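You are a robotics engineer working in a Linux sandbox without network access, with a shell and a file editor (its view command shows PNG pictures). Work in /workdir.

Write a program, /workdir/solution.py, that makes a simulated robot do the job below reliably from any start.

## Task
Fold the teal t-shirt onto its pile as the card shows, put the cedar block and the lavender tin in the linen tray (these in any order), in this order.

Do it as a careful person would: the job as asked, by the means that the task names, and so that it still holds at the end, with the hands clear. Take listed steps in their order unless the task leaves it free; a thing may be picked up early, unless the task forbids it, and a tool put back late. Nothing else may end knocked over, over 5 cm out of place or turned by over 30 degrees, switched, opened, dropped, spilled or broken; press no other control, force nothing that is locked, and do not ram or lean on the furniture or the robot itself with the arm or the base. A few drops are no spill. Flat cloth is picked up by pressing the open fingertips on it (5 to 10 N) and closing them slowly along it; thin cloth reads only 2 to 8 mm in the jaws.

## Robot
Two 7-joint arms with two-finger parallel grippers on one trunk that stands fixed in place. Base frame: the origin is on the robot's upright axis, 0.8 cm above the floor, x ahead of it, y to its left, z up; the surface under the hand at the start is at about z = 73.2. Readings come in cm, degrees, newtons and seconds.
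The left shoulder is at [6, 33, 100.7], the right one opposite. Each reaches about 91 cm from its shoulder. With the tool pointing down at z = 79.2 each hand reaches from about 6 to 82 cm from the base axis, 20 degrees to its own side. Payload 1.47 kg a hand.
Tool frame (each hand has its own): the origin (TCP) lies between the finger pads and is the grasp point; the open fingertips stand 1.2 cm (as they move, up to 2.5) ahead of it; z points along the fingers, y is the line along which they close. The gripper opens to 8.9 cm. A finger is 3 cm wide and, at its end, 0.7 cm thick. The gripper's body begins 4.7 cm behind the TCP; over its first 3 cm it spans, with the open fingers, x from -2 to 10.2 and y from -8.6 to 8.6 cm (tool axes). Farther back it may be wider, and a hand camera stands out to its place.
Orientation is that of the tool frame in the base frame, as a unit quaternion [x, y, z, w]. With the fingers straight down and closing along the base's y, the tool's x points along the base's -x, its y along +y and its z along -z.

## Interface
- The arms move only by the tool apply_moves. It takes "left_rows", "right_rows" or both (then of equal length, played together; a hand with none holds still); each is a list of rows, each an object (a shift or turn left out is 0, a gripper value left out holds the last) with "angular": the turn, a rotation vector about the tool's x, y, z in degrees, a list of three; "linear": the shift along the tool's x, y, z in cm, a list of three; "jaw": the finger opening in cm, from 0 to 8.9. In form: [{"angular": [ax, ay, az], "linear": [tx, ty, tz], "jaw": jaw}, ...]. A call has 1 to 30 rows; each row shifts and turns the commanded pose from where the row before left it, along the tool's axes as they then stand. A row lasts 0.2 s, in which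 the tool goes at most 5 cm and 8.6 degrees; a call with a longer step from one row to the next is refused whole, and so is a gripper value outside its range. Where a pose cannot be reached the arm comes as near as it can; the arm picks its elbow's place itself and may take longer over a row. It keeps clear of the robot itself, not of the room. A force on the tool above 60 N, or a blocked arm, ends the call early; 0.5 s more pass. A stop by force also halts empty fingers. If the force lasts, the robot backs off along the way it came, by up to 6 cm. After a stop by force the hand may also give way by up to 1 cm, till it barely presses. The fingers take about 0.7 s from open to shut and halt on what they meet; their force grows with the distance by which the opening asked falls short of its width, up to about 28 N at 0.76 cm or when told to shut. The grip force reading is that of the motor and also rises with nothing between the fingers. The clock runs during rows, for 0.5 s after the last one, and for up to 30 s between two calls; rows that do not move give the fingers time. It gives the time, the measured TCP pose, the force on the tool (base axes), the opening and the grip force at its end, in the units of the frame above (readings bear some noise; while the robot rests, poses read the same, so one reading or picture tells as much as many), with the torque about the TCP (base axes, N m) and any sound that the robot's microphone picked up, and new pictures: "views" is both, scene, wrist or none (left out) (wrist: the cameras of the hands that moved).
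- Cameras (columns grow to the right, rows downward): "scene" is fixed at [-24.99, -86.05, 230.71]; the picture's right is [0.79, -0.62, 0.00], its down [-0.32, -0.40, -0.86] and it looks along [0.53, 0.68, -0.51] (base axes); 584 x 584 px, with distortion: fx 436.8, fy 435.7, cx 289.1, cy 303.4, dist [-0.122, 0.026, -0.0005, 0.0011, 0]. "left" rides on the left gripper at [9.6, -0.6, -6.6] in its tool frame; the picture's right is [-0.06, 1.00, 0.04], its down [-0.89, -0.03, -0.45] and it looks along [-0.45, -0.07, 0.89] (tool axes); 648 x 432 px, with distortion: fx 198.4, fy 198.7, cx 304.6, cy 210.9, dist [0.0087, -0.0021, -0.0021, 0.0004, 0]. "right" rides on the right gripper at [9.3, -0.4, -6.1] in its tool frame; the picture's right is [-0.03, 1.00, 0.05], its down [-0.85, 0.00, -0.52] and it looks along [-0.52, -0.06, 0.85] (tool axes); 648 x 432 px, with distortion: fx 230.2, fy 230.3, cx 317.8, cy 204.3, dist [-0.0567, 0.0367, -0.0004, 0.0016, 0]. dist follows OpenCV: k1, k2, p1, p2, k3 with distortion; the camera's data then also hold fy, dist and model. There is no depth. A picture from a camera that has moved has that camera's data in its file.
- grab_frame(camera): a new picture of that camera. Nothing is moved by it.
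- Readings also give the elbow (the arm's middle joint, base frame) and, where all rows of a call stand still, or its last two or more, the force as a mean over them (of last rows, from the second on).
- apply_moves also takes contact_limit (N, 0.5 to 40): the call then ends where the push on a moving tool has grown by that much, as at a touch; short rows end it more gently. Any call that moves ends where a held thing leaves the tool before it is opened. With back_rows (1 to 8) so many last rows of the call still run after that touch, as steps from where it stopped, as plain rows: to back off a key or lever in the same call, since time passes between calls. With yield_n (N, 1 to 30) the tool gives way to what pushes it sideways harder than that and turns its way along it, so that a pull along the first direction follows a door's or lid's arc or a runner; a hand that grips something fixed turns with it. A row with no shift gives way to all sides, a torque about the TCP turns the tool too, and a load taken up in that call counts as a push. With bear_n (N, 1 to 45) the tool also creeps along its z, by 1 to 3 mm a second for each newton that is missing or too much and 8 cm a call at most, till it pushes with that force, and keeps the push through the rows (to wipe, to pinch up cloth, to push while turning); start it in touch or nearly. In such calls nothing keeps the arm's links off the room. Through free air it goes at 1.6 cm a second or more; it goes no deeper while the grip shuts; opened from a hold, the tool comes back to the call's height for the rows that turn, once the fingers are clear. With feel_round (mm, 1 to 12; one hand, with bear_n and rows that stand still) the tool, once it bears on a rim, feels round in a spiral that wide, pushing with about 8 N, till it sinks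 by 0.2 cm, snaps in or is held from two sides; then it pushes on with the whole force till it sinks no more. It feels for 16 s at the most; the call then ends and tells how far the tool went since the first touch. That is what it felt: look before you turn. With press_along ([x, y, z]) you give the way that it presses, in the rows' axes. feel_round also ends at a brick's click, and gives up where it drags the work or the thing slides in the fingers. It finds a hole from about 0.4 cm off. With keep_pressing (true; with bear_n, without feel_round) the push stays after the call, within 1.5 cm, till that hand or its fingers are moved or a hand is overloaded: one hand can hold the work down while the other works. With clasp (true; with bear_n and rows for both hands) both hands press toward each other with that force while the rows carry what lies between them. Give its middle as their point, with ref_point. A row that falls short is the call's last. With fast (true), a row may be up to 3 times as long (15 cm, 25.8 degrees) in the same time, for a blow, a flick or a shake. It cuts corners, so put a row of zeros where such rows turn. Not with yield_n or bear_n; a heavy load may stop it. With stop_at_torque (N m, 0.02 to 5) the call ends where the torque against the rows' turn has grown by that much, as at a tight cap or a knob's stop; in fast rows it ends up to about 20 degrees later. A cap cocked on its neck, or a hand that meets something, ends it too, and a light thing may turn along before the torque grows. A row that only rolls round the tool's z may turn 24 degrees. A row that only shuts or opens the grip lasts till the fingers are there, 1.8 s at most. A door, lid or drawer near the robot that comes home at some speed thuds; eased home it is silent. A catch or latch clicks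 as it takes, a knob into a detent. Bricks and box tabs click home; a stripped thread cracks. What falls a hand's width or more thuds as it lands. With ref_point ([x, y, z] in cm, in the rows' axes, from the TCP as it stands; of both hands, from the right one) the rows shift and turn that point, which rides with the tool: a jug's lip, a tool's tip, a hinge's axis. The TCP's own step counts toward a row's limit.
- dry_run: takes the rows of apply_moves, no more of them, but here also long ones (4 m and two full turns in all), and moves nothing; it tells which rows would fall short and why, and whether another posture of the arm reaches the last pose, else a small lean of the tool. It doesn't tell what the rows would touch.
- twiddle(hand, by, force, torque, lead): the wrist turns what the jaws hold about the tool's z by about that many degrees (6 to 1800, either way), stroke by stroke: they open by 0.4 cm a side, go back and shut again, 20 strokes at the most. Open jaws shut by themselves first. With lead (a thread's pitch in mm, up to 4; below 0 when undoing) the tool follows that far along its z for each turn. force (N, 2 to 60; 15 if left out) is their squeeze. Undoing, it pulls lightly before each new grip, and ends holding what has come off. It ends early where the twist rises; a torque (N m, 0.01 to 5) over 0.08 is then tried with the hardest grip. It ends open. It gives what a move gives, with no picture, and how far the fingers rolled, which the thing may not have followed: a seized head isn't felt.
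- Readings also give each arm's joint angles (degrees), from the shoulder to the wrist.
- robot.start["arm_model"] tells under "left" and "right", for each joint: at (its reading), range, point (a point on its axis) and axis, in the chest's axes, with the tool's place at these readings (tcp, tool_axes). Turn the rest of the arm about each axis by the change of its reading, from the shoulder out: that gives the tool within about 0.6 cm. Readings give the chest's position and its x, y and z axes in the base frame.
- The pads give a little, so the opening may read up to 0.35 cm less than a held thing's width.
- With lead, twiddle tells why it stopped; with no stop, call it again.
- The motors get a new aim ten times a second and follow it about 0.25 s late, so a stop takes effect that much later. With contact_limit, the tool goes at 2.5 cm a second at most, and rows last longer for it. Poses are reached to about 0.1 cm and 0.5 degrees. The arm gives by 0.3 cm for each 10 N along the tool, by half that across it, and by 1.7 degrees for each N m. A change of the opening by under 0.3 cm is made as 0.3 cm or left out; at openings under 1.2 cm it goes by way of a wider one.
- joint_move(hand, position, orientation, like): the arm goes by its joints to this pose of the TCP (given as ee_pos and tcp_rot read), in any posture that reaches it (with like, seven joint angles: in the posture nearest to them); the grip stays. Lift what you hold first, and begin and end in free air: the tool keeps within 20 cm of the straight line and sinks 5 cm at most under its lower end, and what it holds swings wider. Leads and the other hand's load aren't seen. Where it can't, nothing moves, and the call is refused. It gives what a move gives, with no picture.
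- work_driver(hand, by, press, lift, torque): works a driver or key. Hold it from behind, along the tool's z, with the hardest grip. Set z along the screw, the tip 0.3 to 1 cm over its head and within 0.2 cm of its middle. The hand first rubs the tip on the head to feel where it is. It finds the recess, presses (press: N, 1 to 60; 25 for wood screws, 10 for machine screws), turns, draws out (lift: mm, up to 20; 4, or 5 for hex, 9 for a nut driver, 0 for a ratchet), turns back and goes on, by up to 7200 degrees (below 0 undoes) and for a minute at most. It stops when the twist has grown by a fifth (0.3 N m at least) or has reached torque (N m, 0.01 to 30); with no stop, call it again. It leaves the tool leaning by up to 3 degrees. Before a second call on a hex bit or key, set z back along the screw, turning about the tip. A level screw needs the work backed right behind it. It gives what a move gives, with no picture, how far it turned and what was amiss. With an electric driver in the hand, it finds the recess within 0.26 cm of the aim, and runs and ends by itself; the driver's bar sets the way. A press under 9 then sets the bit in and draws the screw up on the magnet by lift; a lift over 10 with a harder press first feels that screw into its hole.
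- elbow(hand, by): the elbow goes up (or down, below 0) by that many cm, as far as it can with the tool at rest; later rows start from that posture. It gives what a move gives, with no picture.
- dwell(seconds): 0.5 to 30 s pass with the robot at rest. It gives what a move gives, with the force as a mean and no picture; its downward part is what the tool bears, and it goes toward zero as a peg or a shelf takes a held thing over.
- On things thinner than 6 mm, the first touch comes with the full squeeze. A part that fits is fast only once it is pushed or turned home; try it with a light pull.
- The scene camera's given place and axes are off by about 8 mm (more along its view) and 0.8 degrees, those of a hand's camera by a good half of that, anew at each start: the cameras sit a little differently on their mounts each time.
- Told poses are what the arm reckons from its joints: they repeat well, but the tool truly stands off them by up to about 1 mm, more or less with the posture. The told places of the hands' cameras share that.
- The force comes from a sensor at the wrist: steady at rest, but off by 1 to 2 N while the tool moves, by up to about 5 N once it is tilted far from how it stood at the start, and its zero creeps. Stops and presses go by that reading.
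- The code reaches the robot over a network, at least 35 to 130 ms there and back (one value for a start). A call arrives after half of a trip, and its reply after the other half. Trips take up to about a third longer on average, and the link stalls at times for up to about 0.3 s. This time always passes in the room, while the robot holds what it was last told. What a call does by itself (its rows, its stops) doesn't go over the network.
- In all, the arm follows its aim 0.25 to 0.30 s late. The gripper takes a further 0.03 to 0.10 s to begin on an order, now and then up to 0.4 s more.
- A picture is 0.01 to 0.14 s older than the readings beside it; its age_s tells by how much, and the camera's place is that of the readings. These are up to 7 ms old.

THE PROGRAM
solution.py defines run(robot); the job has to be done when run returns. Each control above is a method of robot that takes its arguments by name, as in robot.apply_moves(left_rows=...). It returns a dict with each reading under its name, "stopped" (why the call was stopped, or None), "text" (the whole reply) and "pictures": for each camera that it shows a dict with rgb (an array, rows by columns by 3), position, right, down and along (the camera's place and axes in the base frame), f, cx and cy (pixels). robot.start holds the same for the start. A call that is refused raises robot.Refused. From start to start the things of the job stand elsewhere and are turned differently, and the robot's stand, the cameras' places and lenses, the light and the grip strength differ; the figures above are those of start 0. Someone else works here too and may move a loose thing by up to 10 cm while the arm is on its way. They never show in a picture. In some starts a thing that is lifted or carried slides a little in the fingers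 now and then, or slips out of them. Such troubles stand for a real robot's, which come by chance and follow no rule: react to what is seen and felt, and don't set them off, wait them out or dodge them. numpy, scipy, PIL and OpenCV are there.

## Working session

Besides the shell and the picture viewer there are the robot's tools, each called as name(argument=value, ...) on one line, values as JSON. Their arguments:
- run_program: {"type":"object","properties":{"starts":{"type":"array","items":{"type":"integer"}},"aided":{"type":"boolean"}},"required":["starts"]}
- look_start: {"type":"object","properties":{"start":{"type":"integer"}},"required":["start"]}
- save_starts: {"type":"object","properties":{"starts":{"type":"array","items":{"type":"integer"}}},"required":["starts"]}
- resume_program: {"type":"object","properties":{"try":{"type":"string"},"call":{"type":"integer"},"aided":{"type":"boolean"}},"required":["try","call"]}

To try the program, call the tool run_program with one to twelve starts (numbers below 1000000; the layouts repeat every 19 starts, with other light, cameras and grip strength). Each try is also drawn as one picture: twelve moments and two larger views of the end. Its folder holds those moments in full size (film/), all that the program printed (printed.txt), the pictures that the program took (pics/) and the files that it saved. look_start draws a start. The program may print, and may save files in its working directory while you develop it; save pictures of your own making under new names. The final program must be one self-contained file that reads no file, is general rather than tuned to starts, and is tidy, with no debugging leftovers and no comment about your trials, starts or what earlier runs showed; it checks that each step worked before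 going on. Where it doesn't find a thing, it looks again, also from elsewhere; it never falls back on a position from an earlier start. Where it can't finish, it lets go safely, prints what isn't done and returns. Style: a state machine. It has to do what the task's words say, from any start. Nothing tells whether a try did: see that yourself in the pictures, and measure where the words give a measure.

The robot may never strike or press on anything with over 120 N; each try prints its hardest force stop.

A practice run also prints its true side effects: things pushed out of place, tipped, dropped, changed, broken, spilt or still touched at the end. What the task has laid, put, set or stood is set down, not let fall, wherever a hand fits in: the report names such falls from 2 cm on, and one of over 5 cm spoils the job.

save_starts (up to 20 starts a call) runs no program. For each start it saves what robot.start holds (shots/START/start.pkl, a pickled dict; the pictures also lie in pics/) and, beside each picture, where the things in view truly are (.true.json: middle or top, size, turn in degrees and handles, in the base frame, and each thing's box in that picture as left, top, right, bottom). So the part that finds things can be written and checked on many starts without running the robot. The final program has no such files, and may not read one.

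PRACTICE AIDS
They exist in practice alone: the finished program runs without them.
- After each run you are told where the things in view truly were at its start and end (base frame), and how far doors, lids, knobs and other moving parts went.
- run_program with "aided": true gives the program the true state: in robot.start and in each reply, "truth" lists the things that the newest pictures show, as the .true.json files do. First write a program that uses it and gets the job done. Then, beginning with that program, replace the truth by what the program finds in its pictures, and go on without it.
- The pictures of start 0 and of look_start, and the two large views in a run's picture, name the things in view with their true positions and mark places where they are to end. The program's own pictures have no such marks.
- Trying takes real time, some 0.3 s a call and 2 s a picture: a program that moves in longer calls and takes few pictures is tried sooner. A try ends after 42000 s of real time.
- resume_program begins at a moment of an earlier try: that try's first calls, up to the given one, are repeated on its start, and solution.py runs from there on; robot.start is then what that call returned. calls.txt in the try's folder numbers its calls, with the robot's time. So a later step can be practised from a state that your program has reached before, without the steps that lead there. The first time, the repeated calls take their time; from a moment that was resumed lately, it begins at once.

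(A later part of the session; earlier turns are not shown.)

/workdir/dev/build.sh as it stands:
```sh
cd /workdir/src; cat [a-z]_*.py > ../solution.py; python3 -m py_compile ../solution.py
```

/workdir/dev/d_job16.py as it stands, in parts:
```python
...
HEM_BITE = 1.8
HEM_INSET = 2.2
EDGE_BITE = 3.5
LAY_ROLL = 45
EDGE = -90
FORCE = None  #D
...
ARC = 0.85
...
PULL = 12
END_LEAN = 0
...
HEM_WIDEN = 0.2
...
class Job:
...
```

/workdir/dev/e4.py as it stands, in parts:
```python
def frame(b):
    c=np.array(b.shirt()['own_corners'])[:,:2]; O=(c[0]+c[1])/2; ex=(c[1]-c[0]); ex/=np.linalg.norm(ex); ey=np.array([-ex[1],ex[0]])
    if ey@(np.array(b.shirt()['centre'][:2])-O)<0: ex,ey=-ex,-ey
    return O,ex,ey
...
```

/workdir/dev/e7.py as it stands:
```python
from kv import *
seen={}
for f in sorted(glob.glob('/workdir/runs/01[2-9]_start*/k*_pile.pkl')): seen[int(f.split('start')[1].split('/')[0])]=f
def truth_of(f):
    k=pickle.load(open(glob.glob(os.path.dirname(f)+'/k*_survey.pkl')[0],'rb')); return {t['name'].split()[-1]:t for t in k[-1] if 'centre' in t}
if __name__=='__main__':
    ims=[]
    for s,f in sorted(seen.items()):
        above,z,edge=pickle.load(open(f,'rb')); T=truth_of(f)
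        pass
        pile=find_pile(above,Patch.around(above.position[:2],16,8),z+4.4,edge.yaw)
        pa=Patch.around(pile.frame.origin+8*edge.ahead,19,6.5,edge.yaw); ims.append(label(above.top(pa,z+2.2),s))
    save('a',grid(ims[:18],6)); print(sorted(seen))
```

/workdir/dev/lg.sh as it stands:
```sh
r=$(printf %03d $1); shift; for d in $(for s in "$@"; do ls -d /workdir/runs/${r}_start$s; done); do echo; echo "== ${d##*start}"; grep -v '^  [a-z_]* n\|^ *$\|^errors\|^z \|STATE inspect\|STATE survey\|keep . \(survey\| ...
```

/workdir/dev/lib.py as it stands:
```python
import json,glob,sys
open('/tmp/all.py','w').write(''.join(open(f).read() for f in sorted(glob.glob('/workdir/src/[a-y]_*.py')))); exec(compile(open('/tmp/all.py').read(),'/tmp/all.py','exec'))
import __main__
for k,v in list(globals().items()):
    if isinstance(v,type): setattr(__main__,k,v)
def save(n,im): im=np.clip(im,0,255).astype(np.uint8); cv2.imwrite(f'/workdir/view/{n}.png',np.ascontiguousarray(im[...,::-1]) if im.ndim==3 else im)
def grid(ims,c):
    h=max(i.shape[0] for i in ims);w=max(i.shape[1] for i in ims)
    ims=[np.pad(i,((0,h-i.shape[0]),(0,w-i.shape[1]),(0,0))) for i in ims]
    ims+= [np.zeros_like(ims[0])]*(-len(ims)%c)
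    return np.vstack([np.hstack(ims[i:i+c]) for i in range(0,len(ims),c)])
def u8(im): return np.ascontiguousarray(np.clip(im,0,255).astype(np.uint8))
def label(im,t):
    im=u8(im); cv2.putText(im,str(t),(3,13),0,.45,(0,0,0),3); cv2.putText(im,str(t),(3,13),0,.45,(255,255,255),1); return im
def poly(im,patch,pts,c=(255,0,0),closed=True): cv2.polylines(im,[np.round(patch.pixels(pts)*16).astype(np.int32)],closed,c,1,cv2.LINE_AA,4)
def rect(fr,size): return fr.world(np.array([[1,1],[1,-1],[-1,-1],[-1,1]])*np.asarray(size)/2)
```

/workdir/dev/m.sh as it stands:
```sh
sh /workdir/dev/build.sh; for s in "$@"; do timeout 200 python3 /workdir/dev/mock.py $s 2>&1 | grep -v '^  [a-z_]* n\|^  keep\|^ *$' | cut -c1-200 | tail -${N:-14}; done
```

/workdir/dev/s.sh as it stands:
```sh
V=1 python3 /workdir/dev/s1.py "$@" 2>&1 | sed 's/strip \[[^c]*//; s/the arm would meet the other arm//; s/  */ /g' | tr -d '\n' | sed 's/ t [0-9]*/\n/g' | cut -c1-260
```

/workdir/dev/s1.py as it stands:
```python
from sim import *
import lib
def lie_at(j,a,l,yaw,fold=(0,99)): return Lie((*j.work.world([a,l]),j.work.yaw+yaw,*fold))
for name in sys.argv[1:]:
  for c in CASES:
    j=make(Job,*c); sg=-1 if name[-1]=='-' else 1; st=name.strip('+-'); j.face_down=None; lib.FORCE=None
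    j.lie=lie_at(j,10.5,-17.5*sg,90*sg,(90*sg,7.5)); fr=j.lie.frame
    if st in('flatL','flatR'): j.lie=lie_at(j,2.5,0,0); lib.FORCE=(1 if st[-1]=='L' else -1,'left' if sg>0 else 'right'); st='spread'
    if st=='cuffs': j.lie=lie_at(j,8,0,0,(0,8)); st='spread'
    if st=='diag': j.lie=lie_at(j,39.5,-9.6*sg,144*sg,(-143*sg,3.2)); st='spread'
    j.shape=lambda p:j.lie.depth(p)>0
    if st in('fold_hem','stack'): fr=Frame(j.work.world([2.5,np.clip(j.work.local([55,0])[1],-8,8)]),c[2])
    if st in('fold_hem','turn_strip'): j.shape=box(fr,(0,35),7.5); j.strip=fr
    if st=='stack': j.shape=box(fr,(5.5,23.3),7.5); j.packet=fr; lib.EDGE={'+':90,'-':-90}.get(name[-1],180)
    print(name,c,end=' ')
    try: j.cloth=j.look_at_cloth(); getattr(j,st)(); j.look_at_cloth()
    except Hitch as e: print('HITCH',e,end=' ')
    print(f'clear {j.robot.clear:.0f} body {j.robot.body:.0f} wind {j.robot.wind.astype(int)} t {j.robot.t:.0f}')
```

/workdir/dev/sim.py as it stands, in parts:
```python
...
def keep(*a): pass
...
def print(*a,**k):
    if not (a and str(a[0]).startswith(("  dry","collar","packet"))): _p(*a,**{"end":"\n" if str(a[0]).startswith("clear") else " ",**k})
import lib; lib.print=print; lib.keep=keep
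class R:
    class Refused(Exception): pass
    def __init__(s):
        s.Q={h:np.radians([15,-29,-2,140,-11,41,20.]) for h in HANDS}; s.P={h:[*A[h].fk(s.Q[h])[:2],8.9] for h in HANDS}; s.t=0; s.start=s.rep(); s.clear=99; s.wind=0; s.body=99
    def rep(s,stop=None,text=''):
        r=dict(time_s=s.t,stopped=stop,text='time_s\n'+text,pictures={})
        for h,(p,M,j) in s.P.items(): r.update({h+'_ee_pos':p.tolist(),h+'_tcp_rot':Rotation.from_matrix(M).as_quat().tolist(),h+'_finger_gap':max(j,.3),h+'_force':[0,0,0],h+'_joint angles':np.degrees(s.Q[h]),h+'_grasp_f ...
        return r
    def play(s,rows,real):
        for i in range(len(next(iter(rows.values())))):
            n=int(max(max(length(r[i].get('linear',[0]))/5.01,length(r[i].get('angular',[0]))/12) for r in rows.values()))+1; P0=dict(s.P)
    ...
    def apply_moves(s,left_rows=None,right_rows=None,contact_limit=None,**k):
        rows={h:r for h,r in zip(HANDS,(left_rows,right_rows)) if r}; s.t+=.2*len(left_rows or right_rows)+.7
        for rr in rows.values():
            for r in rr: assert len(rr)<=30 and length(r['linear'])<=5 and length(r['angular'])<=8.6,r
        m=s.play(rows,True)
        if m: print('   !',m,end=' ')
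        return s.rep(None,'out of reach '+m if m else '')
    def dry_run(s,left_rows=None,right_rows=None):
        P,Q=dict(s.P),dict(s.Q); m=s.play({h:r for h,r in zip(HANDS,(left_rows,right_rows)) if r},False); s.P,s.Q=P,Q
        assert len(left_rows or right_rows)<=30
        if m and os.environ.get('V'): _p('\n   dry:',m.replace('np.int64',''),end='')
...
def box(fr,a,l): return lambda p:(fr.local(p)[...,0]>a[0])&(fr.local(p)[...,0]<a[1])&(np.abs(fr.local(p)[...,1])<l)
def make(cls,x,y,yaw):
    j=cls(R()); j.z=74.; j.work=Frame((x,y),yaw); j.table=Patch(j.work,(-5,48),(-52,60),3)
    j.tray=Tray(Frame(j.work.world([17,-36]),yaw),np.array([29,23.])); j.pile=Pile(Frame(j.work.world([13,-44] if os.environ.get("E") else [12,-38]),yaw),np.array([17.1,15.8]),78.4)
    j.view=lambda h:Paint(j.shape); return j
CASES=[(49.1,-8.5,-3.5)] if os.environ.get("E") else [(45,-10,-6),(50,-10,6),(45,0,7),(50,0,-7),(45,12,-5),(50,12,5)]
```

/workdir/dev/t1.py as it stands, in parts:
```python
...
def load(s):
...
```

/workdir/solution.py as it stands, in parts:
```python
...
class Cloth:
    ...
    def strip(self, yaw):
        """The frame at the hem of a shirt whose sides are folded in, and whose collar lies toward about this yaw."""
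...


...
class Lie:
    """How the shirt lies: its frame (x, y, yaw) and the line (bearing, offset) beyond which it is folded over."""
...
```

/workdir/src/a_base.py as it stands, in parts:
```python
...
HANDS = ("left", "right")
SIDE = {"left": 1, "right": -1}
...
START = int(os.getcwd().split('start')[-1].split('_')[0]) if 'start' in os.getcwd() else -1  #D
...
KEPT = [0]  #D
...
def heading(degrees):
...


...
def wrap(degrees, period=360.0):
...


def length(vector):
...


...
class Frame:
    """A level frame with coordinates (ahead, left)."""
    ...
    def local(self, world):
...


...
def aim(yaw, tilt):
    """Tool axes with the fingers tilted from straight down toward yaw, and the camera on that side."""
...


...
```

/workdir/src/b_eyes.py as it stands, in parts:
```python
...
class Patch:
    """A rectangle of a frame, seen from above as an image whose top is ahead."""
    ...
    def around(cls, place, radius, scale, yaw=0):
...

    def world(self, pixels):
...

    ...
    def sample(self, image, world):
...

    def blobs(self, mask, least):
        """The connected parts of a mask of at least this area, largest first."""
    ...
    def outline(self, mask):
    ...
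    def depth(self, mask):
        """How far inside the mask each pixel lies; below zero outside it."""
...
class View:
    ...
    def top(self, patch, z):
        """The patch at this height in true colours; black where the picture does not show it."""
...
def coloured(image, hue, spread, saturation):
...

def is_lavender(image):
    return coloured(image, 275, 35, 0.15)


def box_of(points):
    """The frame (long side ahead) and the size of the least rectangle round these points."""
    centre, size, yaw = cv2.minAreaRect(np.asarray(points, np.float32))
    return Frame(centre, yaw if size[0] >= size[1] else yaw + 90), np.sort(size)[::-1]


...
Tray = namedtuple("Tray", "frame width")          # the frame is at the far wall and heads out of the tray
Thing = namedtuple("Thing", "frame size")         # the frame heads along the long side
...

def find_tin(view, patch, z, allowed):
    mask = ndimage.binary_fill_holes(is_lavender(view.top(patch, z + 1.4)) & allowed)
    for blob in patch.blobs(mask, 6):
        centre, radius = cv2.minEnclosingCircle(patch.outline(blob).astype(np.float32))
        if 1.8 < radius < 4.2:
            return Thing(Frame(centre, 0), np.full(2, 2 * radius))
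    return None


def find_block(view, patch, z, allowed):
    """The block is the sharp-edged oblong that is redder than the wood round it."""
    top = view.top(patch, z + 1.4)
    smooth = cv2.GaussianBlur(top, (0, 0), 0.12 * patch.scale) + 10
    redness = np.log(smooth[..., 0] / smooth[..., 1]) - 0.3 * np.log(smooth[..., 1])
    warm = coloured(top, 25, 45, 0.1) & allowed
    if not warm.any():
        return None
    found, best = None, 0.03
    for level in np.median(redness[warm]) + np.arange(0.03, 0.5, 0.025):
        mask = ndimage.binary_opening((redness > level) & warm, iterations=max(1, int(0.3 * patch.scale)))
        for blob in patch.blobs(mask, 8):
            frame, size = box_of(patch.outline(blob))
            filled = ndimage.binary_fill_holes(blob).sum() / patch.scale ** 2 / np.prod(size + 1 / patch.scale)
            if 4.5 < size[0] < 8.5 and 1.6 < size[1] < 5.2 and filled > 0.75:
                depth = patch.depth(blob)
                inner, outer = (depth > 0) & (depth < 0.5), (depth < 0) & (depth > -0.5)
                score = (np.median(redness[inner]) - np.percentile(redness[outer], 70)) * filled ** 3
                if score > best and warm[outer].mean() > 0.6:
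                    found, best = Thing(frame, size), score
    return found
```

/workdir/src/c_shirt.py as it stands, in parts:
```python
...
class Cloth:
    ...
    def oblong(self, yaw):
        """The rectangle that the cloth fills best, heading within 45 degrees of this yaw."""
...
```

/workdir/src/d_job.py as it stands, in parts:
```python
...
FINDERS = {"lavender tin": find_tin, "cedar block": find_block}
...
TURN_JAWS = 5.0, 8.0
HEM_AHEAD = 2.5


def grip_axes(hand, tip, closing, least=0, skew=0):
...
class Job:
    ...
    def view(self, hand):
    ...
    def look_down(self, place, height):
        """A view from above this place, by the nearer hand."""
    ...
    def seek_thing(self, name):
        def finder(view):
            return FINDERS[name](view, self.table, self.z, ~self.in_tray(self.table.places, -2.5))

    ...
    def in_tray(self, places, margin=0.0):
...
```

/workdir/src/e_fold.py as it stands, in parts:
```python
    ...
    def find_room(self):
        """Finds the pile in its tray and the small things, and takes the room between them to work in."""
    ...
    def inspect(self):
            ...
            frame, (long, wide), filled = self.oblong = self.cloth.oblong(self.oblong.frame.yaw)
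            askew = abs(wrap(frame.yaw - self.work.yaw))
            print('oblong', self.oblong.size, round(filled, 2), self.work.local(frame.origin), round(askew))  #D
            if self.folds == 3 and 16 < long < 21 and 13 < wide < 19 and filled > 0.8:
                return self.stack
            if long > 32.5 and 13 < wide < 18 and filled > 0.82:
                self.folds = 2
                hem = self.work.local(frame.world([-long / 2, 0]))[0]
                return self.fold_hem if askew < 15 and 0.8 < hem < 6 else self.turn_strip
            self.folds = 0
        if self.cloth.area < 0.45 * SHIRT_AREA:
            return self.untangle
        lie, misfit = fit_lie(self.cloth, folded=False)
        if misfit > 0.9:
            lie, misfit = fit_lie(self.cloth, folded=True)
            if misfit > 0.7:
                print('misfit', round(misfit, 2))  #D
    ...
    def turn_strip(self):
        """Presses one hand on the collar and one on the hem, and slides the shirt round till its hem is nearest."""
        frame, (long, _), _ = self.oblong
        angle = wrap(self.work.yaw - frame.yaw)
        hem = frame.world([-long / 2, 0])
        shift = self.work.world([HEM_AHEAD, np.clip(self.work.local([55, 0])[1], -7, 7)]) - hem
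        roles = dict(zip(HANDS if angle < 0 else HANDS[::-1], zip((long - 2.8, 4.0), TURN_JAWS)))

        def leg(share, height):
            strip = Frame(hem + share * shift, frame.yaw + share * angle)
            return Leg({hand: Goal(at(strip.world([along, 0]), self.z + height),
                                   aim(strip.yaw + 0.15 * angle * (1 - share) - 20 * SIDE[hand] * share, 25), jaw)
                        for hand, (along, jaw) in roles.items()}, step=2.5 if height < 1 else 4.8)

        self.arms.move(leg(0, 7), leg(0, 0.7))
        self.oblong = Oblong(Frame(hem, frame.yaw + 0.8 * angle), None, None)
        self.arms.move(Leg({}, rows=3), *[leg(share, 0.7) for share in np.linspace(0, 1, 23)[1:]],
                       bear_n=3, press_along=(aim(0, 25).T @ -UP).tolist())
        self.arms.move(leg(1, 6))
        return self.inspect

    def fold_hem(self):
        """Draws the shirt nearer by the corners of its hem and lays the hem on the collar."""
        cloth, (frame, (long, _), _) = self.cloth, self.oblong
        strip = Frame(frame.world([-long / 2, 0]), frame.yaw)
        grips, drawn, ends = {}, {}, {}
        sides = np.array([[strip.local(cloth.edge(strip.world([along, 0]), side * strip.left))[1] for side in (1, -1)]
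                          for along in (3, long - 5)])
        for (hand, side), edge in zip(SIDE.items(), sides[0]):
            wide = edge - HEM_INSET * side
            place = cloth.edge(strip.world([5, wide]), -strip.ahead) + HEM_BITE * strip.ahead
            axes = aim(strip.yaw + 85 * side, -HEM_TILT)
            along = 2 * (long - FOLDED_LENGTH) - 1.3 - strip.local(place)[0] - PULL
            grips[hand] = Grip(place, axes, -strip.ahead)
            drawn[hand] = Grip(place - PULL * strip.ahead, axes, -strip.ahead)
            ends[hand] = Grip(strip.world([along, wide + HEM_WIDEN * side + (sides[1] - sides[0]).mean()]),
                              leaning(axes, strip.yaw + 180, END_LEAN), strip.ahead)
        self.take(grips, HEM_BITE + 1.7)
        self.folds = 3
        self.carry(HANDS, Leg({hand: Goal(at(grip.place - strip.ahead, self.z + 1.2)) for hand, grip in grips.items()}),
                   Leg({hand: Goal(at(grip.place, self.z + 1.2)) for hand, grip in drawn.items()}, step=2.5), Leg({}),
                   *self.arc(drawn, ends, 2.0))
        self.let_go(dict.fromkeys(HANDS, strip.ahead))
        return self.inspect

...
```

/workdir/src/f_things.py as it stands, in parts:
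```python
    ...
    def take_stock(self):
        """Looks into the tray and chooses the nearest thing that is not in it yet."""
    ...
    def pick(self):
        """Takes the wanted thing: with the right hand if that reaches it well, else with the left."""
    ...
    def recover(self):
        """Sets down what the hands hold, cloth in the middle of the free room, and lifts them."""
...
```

```bash
cd /workdir; python3 - <<'E'
p='dev/sim.py'; s=open(p).read()
s=s.replace("j.tray=Tray(Frame(j.work.world([17,-36]),yaw),np.array([29,23.]))","j.look_at_pile=lambda:j.look_down(j.pile.frame.origin+3*j.work.ahead,32); j.tray=Tray(Frame(j.work.world([33,-38]),yaw),23.)")
s=s.replace("max(j,.3)","max(j,s.g)").replace("class R:\n","class R:\n    g=.3\n").replace("return s.rep(None,'out of reach '+m if m else '')","return s.rep('touch' if contact_limit==3 else None,'out of reach '+m if m else '')").replace('("  dry","collar","packet")','("  dry","collar","packet","near","set down")')
open(p,'w').write(s)
open('dev/s1.py','w').write('''from sim import *
import lib
def lie_at(j,a,l,yaw,fold=(0,99)): return Lie((*j.work.world([a,l]),j.work.yaw+yaw,*fold))
for name in sys.argv[1:]:
  if '=' in name: exec(name,vars(lib)); continue
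  for i,c in enumerate(CASES):
    j=make(Job,*c); sg=-1 if name[-1]=='-' else 1; st=name.strip('+-'); j.face_down=None; lib.FORCE=None
    j.lie=lie_at(j,10.5,-17.5*sg,90*sg,(90*sg,7.5)); fr=j.lie.frame
    if st in('flatL','flatR'): j.lie=lie_at(j,2.5,0,0); lib.FORCE=(1 if st[-1]=='L' else -1,'left' if sg>0 else 'right'); st='spread'
    if st=='diag': j.lie=lie_at(j,39.5,-9.6*sg,144*sg,(-143*sg,3.2)); st='spread'
    j.shape=lambda p:j.lie.depth(p)>0
    if st in('fold_hem','stack'): fr=Frame(j.work.world([2.5,np.clip(j.work.local([55,0])[1],-7,7)]),c[2])
    if st in('fold_hem','turn_strip'): j.shape=box(fr,(0,35),7.5)
    if st=='stack': j.shape=box(fr,(5.5,23.3),7.5); lib.EDGE={'+':90,'-':-90}.get(name[-1],180)
    print(name,c,end=' ')
    try:
        j.cloth=j.look_at_cloth(); j.oblong=j.cloth.oblong(fr.yaw)
        if st=='pick':
            j.robot.g=3; j.wanted='cedar block'; j.things[j.wanted]=Thing(Frame(j.work.world([8,38]),i*30+5*sg),np.array([6,3.])); FINDERS[j.wanted]=lambda *a:j.things[j.wanted]
            x=j.pick
            while x!=j.take_stock: x=x()
        else: print(getattr(j,st)().__name__[:3])
        j.look_at_cloth()
    except Hitch as e: print('HITCH',e,end=' ')
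    print(f'clear {j.robot.clear:.0f} body {j.robot.body:.0f} wind {j.robot.wind.astype(int)} t {j.robot.t:.0f}')
''')
E
cat > src/z_dev.py <<'E'
R_, L_ = (-1, 'right'), (1, 'left')
VAR = {11: dict(FORCE=R_), 30: dict(FORCE=R_, EDGE_BITE=5.0, EDGE_LEAN=20, TURN_JAWS=(2.0, 8.0)), 49: dict(FORCE=R_, EDGE=180, EDGE_BITE=5.5, EDGE_LEAN=15, ARC=.75),
       68: dict(FORCE=R_, EDGE=180, EDGE_BITE=3, HEM_BITE=1.4, PULL=15, END_LEAN=20), 87: dict(FORCE=L_, EDGE_BITE=2.3, HEM_INSET=3),
       106: dict(FORCE=L_, EDGE=180, EDGE_BITE=4.2, EDGE_LEAN=25, HEM_WIDEN=.6), 125: dict(FORCE=L_, EDGE_BITE=3.5, EDGE_LEAN=25, LAY_ROLL=55, PULL=15, END_LEAN=20),
       144: dict(FORCE=R_, EDGE=90, EDGE_BITE=3.5), 163: dict(EDGE_BITE=6), 182: dict(EDGE=180, EDGE_BITE=6.5)}.get(START, {})
LIMIT = 235
class Dev(Job):
    def truth(self):
        for t in self.robot.dry_run(left_rows=[{}]).get('truth', []):
            if 'teal' in t['name']:
                print('  TRUE top', round(t['top_z'] - self.z, 1))
                if length(np.array(t['centre'][:2]) - self.pile.frame.origin) < 8: print('  TRUE corners', self.pile.frame.local(np.array(t['corners'])).round(1).tolist(), 'neck', self.pile.frame.local(t['neck']))
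    def look_at_cloth(self):
        cloth = Job.look_at_cloth(self); self.truth()
        return cloth

def run(robot):
    import traceback
    globals().update(VAR)
    j = Dev(robot); state = anchor = j.survey; n = 0
    try:
        while state and n < 80 and j.arms.reply['time_s'] < LIMIT + 150 * (anchor == j.take_stock):
            print('STATE', state.__name__, 't', j.arms.reply['time_s']); n += 1
            if state in (j.find_room, j.inspect, j.take_stock): anchor = state
            if state != j.inspect and START >= 0 and j.tray: keep_ = KEPT[0]; KEPT[0] = 99 + n; keep('job', {k: v for k, v in vars(j).items() if k not in ('robot', 'arms', 'cloth', 'table')}); KEPT[0] = keep_
            try:
                state = state()
            except Hitch as e:
                print('HITCH', e); state = anchor
                try: j.recover()
                except Hitch as e: print('HITCH2', e)
    except Exception as e:
        print('CRASH', traceback.format_exc(-3))
    print(' ' * 2500)
E
sed -i 's/keep . \\(survey\\|pile\\)/keep [0-9]* \\(survey\\|pile\\|job\\|down\\)\\|STATE find_room/' dev/lg.sh
sh dev/build.sh; cd dev; sh s.sh pick+ turn_strip+ turn_strip- fold_hem; E=1 sh s.sh flatL+ flatR- spread+ spread- fold_far_side+ fold_far_side- turn_strip+ turn_strip- fold_hem stack stack+ stack- EDGE_LEAN=25 stack stack- LAY_ROLL=55 stack- pick-
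```

```text
pick+ (45, -10, -6) clear 18 body 32 wind [139 156 73 84]
pick+ (50, -10, 6) clear 6 body 23 wind [62 65 49 64]
pick+ (45, 0, 7) clear 18 body 23 wind [70 80 79 87]
pick+ (50, 0, -7) clear 18 body 28 wind [47 53 62 92]
pick+ (45, 12, -5) clear 18 body 21 wind [81 64 79 91]
pick+ (50, 12, 5) clear 18 body 28 wind [46 46 65 74]
turn_strip+ (45, -10, -6) ins clear 4 body 13 wind [115 86 86 131]
turn_strip+ (50, -10, 6) ins clear 5 body 21 wind [ 87 59 62 136]
turn_strip+ (45, 0, 7) ins clear 8 body 21 wind [103 71 60 141]
turn_strip+ (50, 0, -7) ! row 26 (np.int64(4), np.int64(6)) HITCH a pose was out of reach clear 1 body 19 wind [ 70 34 47 119]
turn_strip+ (45, 12, -5) ins clear 6 body 19 wind [118 134 55 123]
turn_strip+ (50, 12, 5) ins clear 5 body 25 wind [ 54 56 49 125]
turn_strip- (45, -10, -6) ins clear 8 body 22 wind [ 78 79 60 134]
turn_strip- (50, -10, 6) ins clear 2 body 23 wind [ 77 53 42 115]
turn_strip- (45, 0, 7) ins clear 5 body 15 wind [112 79 69 127]
turn_strip- (50, 0, -7) ins clear 5 body 23 wind [ 72 48 52 134]
turn_strip- (45, 12, -5) ins clear 8 body 18 wind [121 92 82 143]
turn_strip- (50, 12, 5) ! row 25 (np.int64(6), np.int64(5)) HITCH a pose was out of reach clear 1 body 22 wind [ 65 35 70 124]
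fold_hem (45, -10, -6) ins clear 6 body 27 wind [ 15 29 29 105]
fold_hem (50, -10, 6) ins clear 6 body 30 wind [ 17 32 36 119]
fold_hem (45, 0, 7) ins clear 6 body 26 wind [ 15 35 27 116]
fold_hem (50, 0, -7) ins clear 6 body 30 wind [ 16 28 28 113]
fold_hem (45, 12, -5) ins clear 6 body 26 wind [ 15 39 34 124]
fold_hem (50, 12, 5) ins clear 6 body 32 wind [ 17 24 34 106]
flatL+ (49.1, -8.5, -3.5) spread left flips False askew -71 35 20 ins clear 10 body 21 wind [ 48 57 94 113]
flatR- (49.1, -8.5, -3.5) spread right flips False askew 71 35 20 ins clear 10 body 25 wind [39 66 71 98]
spread+ (49.1, -8.5, -3.5) spread left flips True askew -18 35 20 ins clear 9 body 30 wind [30 72 48 98]
spread- (49.1, -8.5, -3.5) spread right flips True askew 19 35 20 ins clear 8 body 31 wind [21 46 56 94]
fold_far_side+ (49.1, -8.5, -3.5) ins clear 5 body 33 wind [27 72 42 65]
fold_far_side- (49.1, -8.5, -3.5) ins clear 5 body 32 wind [28 25 30 76]
turn_strip+ (49.1, -8.5, -3.5) ins clear 2 body 18 wind [ 96 68 67 127]
turn_strip- (49.1, -8.5, -3.5) ins clear 5 body 24 wind [ 73 56 50 127]
fold_hem (49.1, -8.5, -3.5) ins clear 6 body 30 wind [ 15 25 30 104]
stack (49.1, -8.5, -3.5) stack 45 -94 che clear 18 body 29 wind [ 40 38 124 66]
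stack+ (49.1, -8.5, -3.5) stack 45 -4 che clear 18 body 28 wind [38 38 46 50]
stack- (49.1, -8.5, -3.5) stack 45 -4 che clear 18 body 28 wind [45 47 37 50]
stack (49.1, -8.5, -3.5) stack 45 -94 che clear 18 body 28 wind [ 42 38 125 68]
stack- (49.1, -8.5, -3.5) stack 45 -4 che clear 18 body 27 wind [47 50 40 50]
stack- (49.1, -8.5, -3.5) stack 55 -4 che clear 18 body 25 wind [51 53 40 50]
pick- (49.1, -8.5, -3.5) clear 18 body 22 wind [68 67 62 74]
```

```bash
cd /workdir; python3 - <<'E'
p='src/e_fold.py'; s=open(p).read()
s=s.replace("zip((long - 2.8, 4.0), TURN_JAWS)))","zip((long - 2.8, 4.5), TURN_JAWS)))")
s=s.replace("aim(strip.yaw + 0.15 * angle * (1 - share) - 20 * SIDE[hand] * share, 25), jaw)","aim(strip.yaw + 0.15 * angle * (1 - share) - TURN_SKEW * SIDE[hand], TURN_TILT), jaw)").replace("aim(0, 25).T","aim(0, TURN_TILT).T")
open(p,'w').write(s)
p='src/d_job.py'; s=open(p).read()
s=s.replace("HEM_AHEAD = 2.5\n","HEM_AHEAD = 2.5\nTURN_SKEW, TURN_TILT = 35, 25\n")
open(p,'w').write(s)
E
cd dev; for p in "30,15" "45,15" "35,25" "50,25"; do echo $p; sh s.sh TURN_SKEW,TURN_TILT=$p turn_strip+ turn_strip- | sed 's/turn_strip. ([^)]*)//; s/ins clear//; s/body//; s/wind//; s/HITCH.*reach//' | tr '\n' '|'; echo; done
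```

```text
30,15
  3  16  [101 77 59 129]|  5  22  [ 70 46 45 125]|  8  23  [ 74 47 41 115]| ! row 24 (np.int64(3), np.int64(6))  clear 1  24  [ 53 23 33 100]|  7  25  [56 40 40 77]|  4  29  [34 36 34 84]|  8  26  [52 45 37 95]| ! row 25 (np.int64(6), np.int64(3))  clear 1  28  [37 32 36 72]|  5  20  [ 87 56 40 108]|  5  26  [ 58 35 40 107]|  8  18  [104 79 59 137]| ! row 24 (np.int64(6), np.int64(5))  clear 1  23  [ 60 35 47 124]|
45,15
  3  17  [ 99 77 63 142]|  5  24  [ 72 53 44 138]|  9  24  [ 73 47 40 128]| ! row 23 (np.int64(3), np.int64(6))  clear 1  26  [ 46 26 29 113]|  8  26  [52 37 40 91]|  4  30  [30 37 34 92]|  9  26  [ 46 44 35 103]| ! row 25 (np.int64(6), np.int64(3))  clear 1  29  [32 31 36 87]|  5  21  [ 83 53 44 122]|  5  27  [ 52 37 37 119]|  8  19  [100 76 62 149]| ! row 25 (np.int64(6), np.int64(5))  clear 1  23  [ 60 36 50 137]|
35,25
 ! right row 20 short 2.4 3 q[ 172 -27 -150 132 -2 1 -28]  clear 11  31  [172 148 52 108]|  5  23  [ 73 47 64 137]|  8  23  [ 83 62 65 130]| ! row 25 (np.int64(3), np.int64(6))  clear 1  22  [ 61 35 53 119]|  7  22  [83 73 59 99]|  5  26  [ 47 55 52 101]|  8  22  [ 71 70 62 112]|  2  25  [74 52 45 91]|  5  17  [107 74 73 129]|  5  26  [ 67 48 53 121]|  8  18  [116 89 85 149]| ! row 26 (np.int64(6), np.int64(5))  clear 1  21  [ 67 44 73 139]|
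50,25
 ! right row 23 short 2.3 2 q[ 172 -28 -148 130 -8 3 -26]  clear 9  32  [172 147 54 109]|  6  25  [ 68 49 65 147]|  10  24  [ 72 66 66 140]| ! row 25 (np.int64(3), np.int64(6))  clear 1  25  [ 52 43 55 129]|  8  25  [128 142 60 111]|  5  25  [ 51 60 55 103]|  9  21  [ 54 71 66 117]|  2  28  [ 54 54 41 104]|  6  19  [ 97 66 75 140]|  6  28  [ 51 49 56 130]|  9  19  [109 84 84 159]|  2  22  [ 77 57 74 149]|
```

```bash
cd /workdir; python3 - <<'E'
p='src/e_fold.py'; s=open(p).read()
s=s.replace('''        angle = wrap(self.work.yaw - frame.yaw)
''','''        collar = 1 if wrap(frame.yaw - self.work.yaw) > 0 else -1
        angle = wrap(self.work.yaw / 2 + LEFT_ASKEW * collar - frame.yaw)
''').replace("np.clip(self.work.local([55, 0])[1], -7, 7)]) - hem","np.clip(self.work.local([50, -HEM_ASIDE * collar])[1], -9, 9)]) - hem").replace("HANDS if angle < 0 else HANDS[::-1]","HANDS[::collar]").replace("askew < 15 and 0.8 < hem < 6","askew < 29 and 2 < hem < 7")
open(p,'w').write(s)
p='src/d_job.py'; s=open(p).read()
s=s.replace("HEM_AHEAD = 2.5\n","HEM_AHEAD = 3.8\nLEFT_ASKEW, HEM_ASIDE = 17, 5\n").replace("TURN_TILT = 35, 25","TURN_TILT = 30, 20")
open(p,'w').write(s)
p='dev/s1.py'; s=open(p).read()
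s=s.replace("fr=Frame(j.work.world([2.5,np.clip(j.work.local([55,0])[1],-7,7)]),c[2])","k=sg if st=='fold_hem' else lib.__dict__.get('K',1); fr=Frame(j.work.world([3.8,np.clip(j.work.local([50,-lib.HEM_ASIDE*k])[1],-9,9)]),c[2]/2+22*k)")
open(p,'w').write(s)
E
cd dev; f() { sh s.sh "$@" | sed 's/[a-z_]*.\? ([^)]*) //; s/... clear//; s/body//; s/wind//; s/HITCH.*reach//' | tr '\n' '|'; echo; }; for p in "17,5" "17,10"; do echo $p; f LEFT_ASKEW,HEM_ASIDE=$p turn_strip+ turn_strip-; f LEFT_ASKEW,HEM_ASIDE=$p fold_hem+ fold_hem-; done; f stack- K=-1 stack-; f stack K=-1 stack
```

```text
17,5
 8  17  [ 98 76 73 138]| 8  25  [ 70 51 51 131]| 10  25  [ 68 52 50 123]| 6  27  [ 59 35 42 110]| 9  27  [53 49 44 93]| 7  29  [32 40 40 96]| 10  25  [ 48 53 49 107]| 6  30  [39 34 37 84]| 9  23  [ 80 53 56 120]| 8  29  [ 49 39 43 114]| 10  19  [ 98 73 70 143]| 6  23  [ 70 50 58 132]|
 6  26  [ 23 26 29 145]| 6  28  [ 21 27 36 155]| 6  26  [ 21 33 24 162]| 6  28  [ 28 21 28 137]| 6  25  [ 16 37 34 124]| 6  30  [ 18 23 34 132]| 6  26  [ 18 31 29 143]| 6  28  [ 24 30 36 125]| 6  25  [ 24 25 24 142]| 6  29  [ 22 25 28 153]| 6  25  [ 22 33 34 161]| 6  29  [ 24 20 34 141]|
17,10
 8  19  [103 84 74 138]| 7  27  [ 63 47 53 131]| 10  27  [ 63 49 52 123]| 6  29  [ 51 30 41 110]| 9  27  [53 49 44 93]| 7  29  [32 40 40 96]| 10  25  [ 48 53 49 107]| 6  30  [39 34 37 84]| 9  26  [ 76 54 59 120]| 7  30  [ 43 36 45 114]| 10  21  [100 79 72 143]| 5  25  [ 80 64 60 132]|
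 6  25  [ 29 26 29 156]| 6  28  [ 26 28 36 162]| 6  26  [ 24 33 24 169]| 6  27  [ 33 18 28 145]| 6  25  [ 16 37 34 124]| 6  30  [ 18 23 34 132]| 6  26  [ 18 31 29 143]| 6  28  [ 24 30 36 125]| 6  24  [ 29 25 26 153]| 6  29  [ 25 24 28 160]| 6  25  [ 27 35 34 170]| 6  28  [ 30 21 34 149]|
stack 45 -6  18  29  [34 36 41 50]|stack 45 6  18  26  [48 45 36 64]|stack 45 7  18  28  [42 23 36 50]|stack 45 -7  18  31  [27 19 38 53]|stack 45 -5  18  28  [30 30 41 67]|stack 45 5  18  29  [32 30 41 52]|stack 45 -6  18  30  [36 36 40 50]|stack 45 6  18  27  [47 45 36 64]|stack 45 7  18  28  [42 23 36 50]|stack 45 -7  18  31  [28 19 37 53]|stack 45 -5  18  29  [30 30 38 68]|stack 45 5  18  29  [33 30 41 52]|
stack 45 84  17  16  [ 74 94 70 172]| dry: right row 9 short 0.1 44 q[ -7 14 -7 128 111 16 -172]stack 45 -84  18  28  [ 42 33 118 83]| dry: right row 9 short 0.1 58 q[ 24 7 -26 137 134 12 -172]stack 45 -83  18  30  [ 34 23 143 80]|stack 45 83  18  28  [33 53 28 99]| dry: right row 11 short 2.6 3 q[-59 -30 86 178 -2 -35 -44] dry: right row 11 short 1.0 1 q[-63 -44 82 178 -28 -39 158]stack 30 85  18  28  [ 67 73 40 111]|stack 45 95  18  21  [ 90 81 61 103]|stack 45 -96  18  29  [ 75 100 36 73]|stack 45 -84  18  28  [ 42 33 118 64]|stack 45 -83  18  29  [ 37 23 143 75]|stack 45 -97  18  30  [27 19 29 97]| dry: right row 11 short 0.9 1 q[-63 -45 82 178 -30 -39 160] dry: right row 11 short 2.6 3 q[-59 -33 85 178 -9 -35 -38] dry: right row 10 short 0.1 14 q[-39 -3 39 152 -90 0 172]stack 30 85  18  27  [ 69 73 51 150]|stack 45 -85  18  24  [110 98 48 111]|
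```

```bash
cd /workdir; sed -i 's/axes = aim(strip.yaw + 85 \* side, -HEM_TILT)/axes = aim(0.6 * wrap(strip.yaw) + 85 * side, -HEM_TILT)/' src/e_fold.py; sh dev/build.sh; cd dev; N=40 sh m.sh 11 | head -16; cat > /tmp/t.py <<'E'
import sys; sys.path.insert(0,'/workdir/dev')
from e7 import *
from sim import make,R
for s in (0,3,125):
    f=seen[s]; above,z,edge=pickle.load(open(f,'rb')); shots,views,_=pickle.load(open(glob.glob(os.path.dirname(f)+'/k*_survey.pkl')[0],'rb'))
    j=Job(R()); j.z=z; j.work=edge; j.table=Patch(edge,(-5,48),(-70,70),5); j.view=lambda h:above if h=='right' else views[1]
    j.find_room(); print(j.take_stock(), j.wanted); j.robot.g=3; print(j.pick())
E
python3 /tmp/t.py 2>&1 | cut -c1-300
```

```text
STATE inspect t 29.0
misfit 0.11 yaw -4 crease [116.7  85.7] down False
STATE spread t 30.7
spread right flips False askew 67 35 20
STATE inspect t 49.199999999999996
misfit 0.11 yaw -4 crease [116.7  85.7] down False
STATE spread t 52.8
spread right flips False askew 67 35 20
STATE inspect t 71.30000000000001
misfit 0.11 yaw -4 crease [116.7  85.7] down False
STATE spread t 74.90000000000002
spread right flips False askew 67 35 20
STATE inspect t 93.40000000000002
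misfit 0.11 yaw -4 crease [116.7  85.7] down False
STATE spread t 97.00000000000003
spread right flips False askew 67 35 20
Traceback (most recent call last):
  File "/tmp/t.py", line 7, in <module>
    j.find_room(); print(j.take_stock(), j.wanted); j.robot.g=3; print(j.pick())
    ~~~~~~~~~~~^^
  File "/tmp/all.py", line 943, in find_room
    self.seek_thing(name)
    ~~~~~~~~~~~~~~~^^^^^^
  File "/tmp/all.py", line 806, in seek_thing
    self.things[name] = self.seek(name, finder, near, self.work.world([(12, 48), (28, 25), (12, 0), (28, -10)]))
                        ~~~~~~~~~^^^^^^^^^^^^^^^^^^^^^^^^^^^^^^^^^^^^^^^^^^^^^^^^^^^^^^^^^^^^^^^^^^^^^^^^^^^^^^^
  File "/tmp/all.py", line 799, in seek
    return first((finder(self.look_down(place, 32)) for place in places), f"the {name} was not found")
  File "/tmp/all.py", line 743, in first
    raise Hitch(complaint)
lib.Hitch: the lavender tin was not found
```

```bash
cd /workdir/dev; cat > e11.py <<'E'
from e7 import *
ims=[]; n=Counter()
for s,f in sorted(seen.items()):
    above,z,edge=pickle.load(open(f,'rb')); shots,views,_=pickle.load(open(glob.glob(os.path.dirname(f)+'/k*_survey.pkl')[0],'rb')); T=truth_of(f)
    for name,find in FINDERS.items():
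        t=T.get(name.split()[1])
        if not t: continue
        c=np.array(t['centre']); pa=Patch.around(c,15,5)
        for i,v in enumerate(views):
            if i%2==0 or v.top(Patch.around(c,4,2),z).sum(2).min()==0: continue
            r=find(v,pa,z,True); ok=r is not None and length(r.frame.origin-c[:2])<1; n[name,ok]+=1
            if not ok: ims.append(label(v.top(Patch.around(c,7,9),z+1.4),f'{s} {i}'))
print(n); save('a',grid(ims[:24],12))
E
python3 e11.py
```

```text
Counter({('cedar block', True): 71, ('lavender tin', True): 69, ('lavender tin', False): 10, ('cedar block', False): 1})
```

View /workdir/view/a.png

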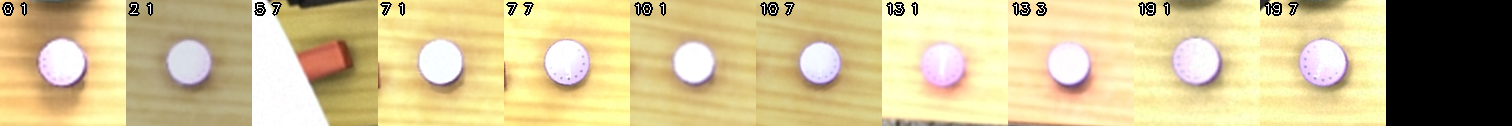

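```bash
cd /workdir; python3 - <<'E'
p='src/b_eyes.py'; s=open(p).read()
a=s.index('def find_tin'); b=s.index('def find_block')
s=s[:a]+'''def find_tin(view, patch, z, allowed):
    """The tin is a small compact patch of lavender, or of white where the light glares on its lid."""
    top = view.top(patch, z + 1.4)
    red, green, blue = cv2.split(cv2.GaussianBlur(top, (0, 0), 1.0))
    lavender = coloured(top, 275, 35, 0.15)
    for mask in lavender | (blue > 0.96 * green) & (red > 0.93 * green) & (red > 130), lavender:
        for blob in patch.blobs(ndimage.binary_opening(ndimage.binary_fill_holes(mask & allowed), iterations=2), 8):
            centre, radius = cv2.minEnclosingCircle(patch.outline(blob).astype(np.float32))
            if 1.8 < radius < 4.2 and blob.sum() > 1.7 * (radius * patch.scale) ** 2:
                return Thing(Frame(centre, 0), np.full(2, 2 * radius))
    return None


'''+s[b:]
a=s.index('def is_lavender'); b=s.index('def box_of'); s=s[:a]+s[b:]
open(p,'w').write(s)
p='src/d_job.py'; s=open(p).read()
s=s.replace('''            return FINDERS[name](view, self.table, self.z, ~self.in_tray(self.table.places, -2.5))''','''            places = self.table.places
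            return FINDERS[name](view, self.table, self.z, (self.work.local(places)[..., 0] > 0.5) & ~self.in_tray(places, -2.5))''')
open(p,'w').write(s)
E
sh dev/build.sh; cd dev; python3 e11.py;  python3 /tmp/t.py 2>&1 | cut -c1-200
```

```text
Counter({('lavender tin', True): 78, ('cedar block', True): 71, ('cedar block', False): 1, ('lavender tin', False): 1})
z 73.2 work [48.7  4.3] 1.5 room -24.0 25.4 pile [ 63.3 -32.1] 1.0 [17.  15.7] [60.8 33. ] [54.9 47.7] stowed {} <bound method Job.pick of <lib.Job object at 0x7fe30433bb60>> lavender tin
<bound method Job.pass_on of <lib.Job object at 0x7fe30433bb60>>
z 73.52 work [49.4 12.7] 3.0 room -24.0 23.2 pile [ 65.9 -24.1] 0.0 [17.3 16. ] [56.4 39.3] [56.  49.7] stowed {} <bound method Job.pick of <lib.Job object at 0x7fe302c64190>> lavender tin
<bound method Job.pass_on of <lib.Job object at 0x7fe302c64190>>
z 74.24 work [49.1 -8.5] -3.5 room -31.0 35.2 pile [ 59.6 -53.6] -8.0 [17.  15.8] [56.9 63.8] [61.2 29.1] stowed {} <bound method Job.pick of <lib.Job object at 0x7fe3039b3ed0>> cedar block
<bound method Job.pass_on of <lib.Job object at 0x7fe3039b3ed0>>
```

```bash
cd /workdir; python3 - <<'E'
p='src/b_eyes.py'; s=open(p).read()
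s=s.replace('''            if 1.8 < radius < 4.2 and blob.sum() > 1.7 * (radius * patch.scale) ** 2:
''','''            ring = centre + (radius + 1) * np.array([heading(angle) for angle in range(0, 360, 10)])
            compact = blob.sum() > 1.7 * (radius * patch.scale) ** 2
            if 1.8 < radius < 4.2 and compact and patch.sample(blue < 0.93 * red, ring).mean() > 0.65:
''')
open(p,'w').write(s)
E
sh dev/build.sh; cd dev; python3 e11.py;  python3 /tmp/t.py 2>&1 | cut -c1-130
```

```text
Counter({('lavender tin', True): 79, ('cedar block', True): 71, ('cedar block', False): 1})
z 73.2 work [48.7  4.3] 1.5 room -24.0 25.4 pile [ 63.3 -32.1] 1.0 [17.  15.7] [60.8 33. ] [54.9 47.7] stowed {} <bound method Job
<bound method Job.pass_on of <lib.Job object at 0x7ff7c0c73b60>>
z 73.52 work [49.4 12.7] 3.0 room -24.0 23.2 pile [ 65.9 -24.1] 0.0 [17.3 16. ] [56.4 39.3] [56.  49.7] stowed {} <bound method Jo
<bound method Job.pass_on of <lib.Job object at 0x7ff7bf538190>>
z 74.24 work [49.1 -8.5] -3.5 room -31.0 21.1 pile [ 59.6 -53.6] -8.0 [17.  15.8] [60. 15.] [61.2 29.1] stowed {} <bound method Jo
Traceback (most recent call last):
  File "/tmp/t.py", line 7, in <module>
    j.find_room(); print(j.take_stock(), j.wanted); j.robot.g=3; print(j.pick())
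                                                                       ~~~~~~^^
  File "/tmp/all.py", line 1297, in pick
    raise Hitch(f"the {self.wanted} is no longer where it was")
lib.Hitch: the lavender tin is no longer where it was
```

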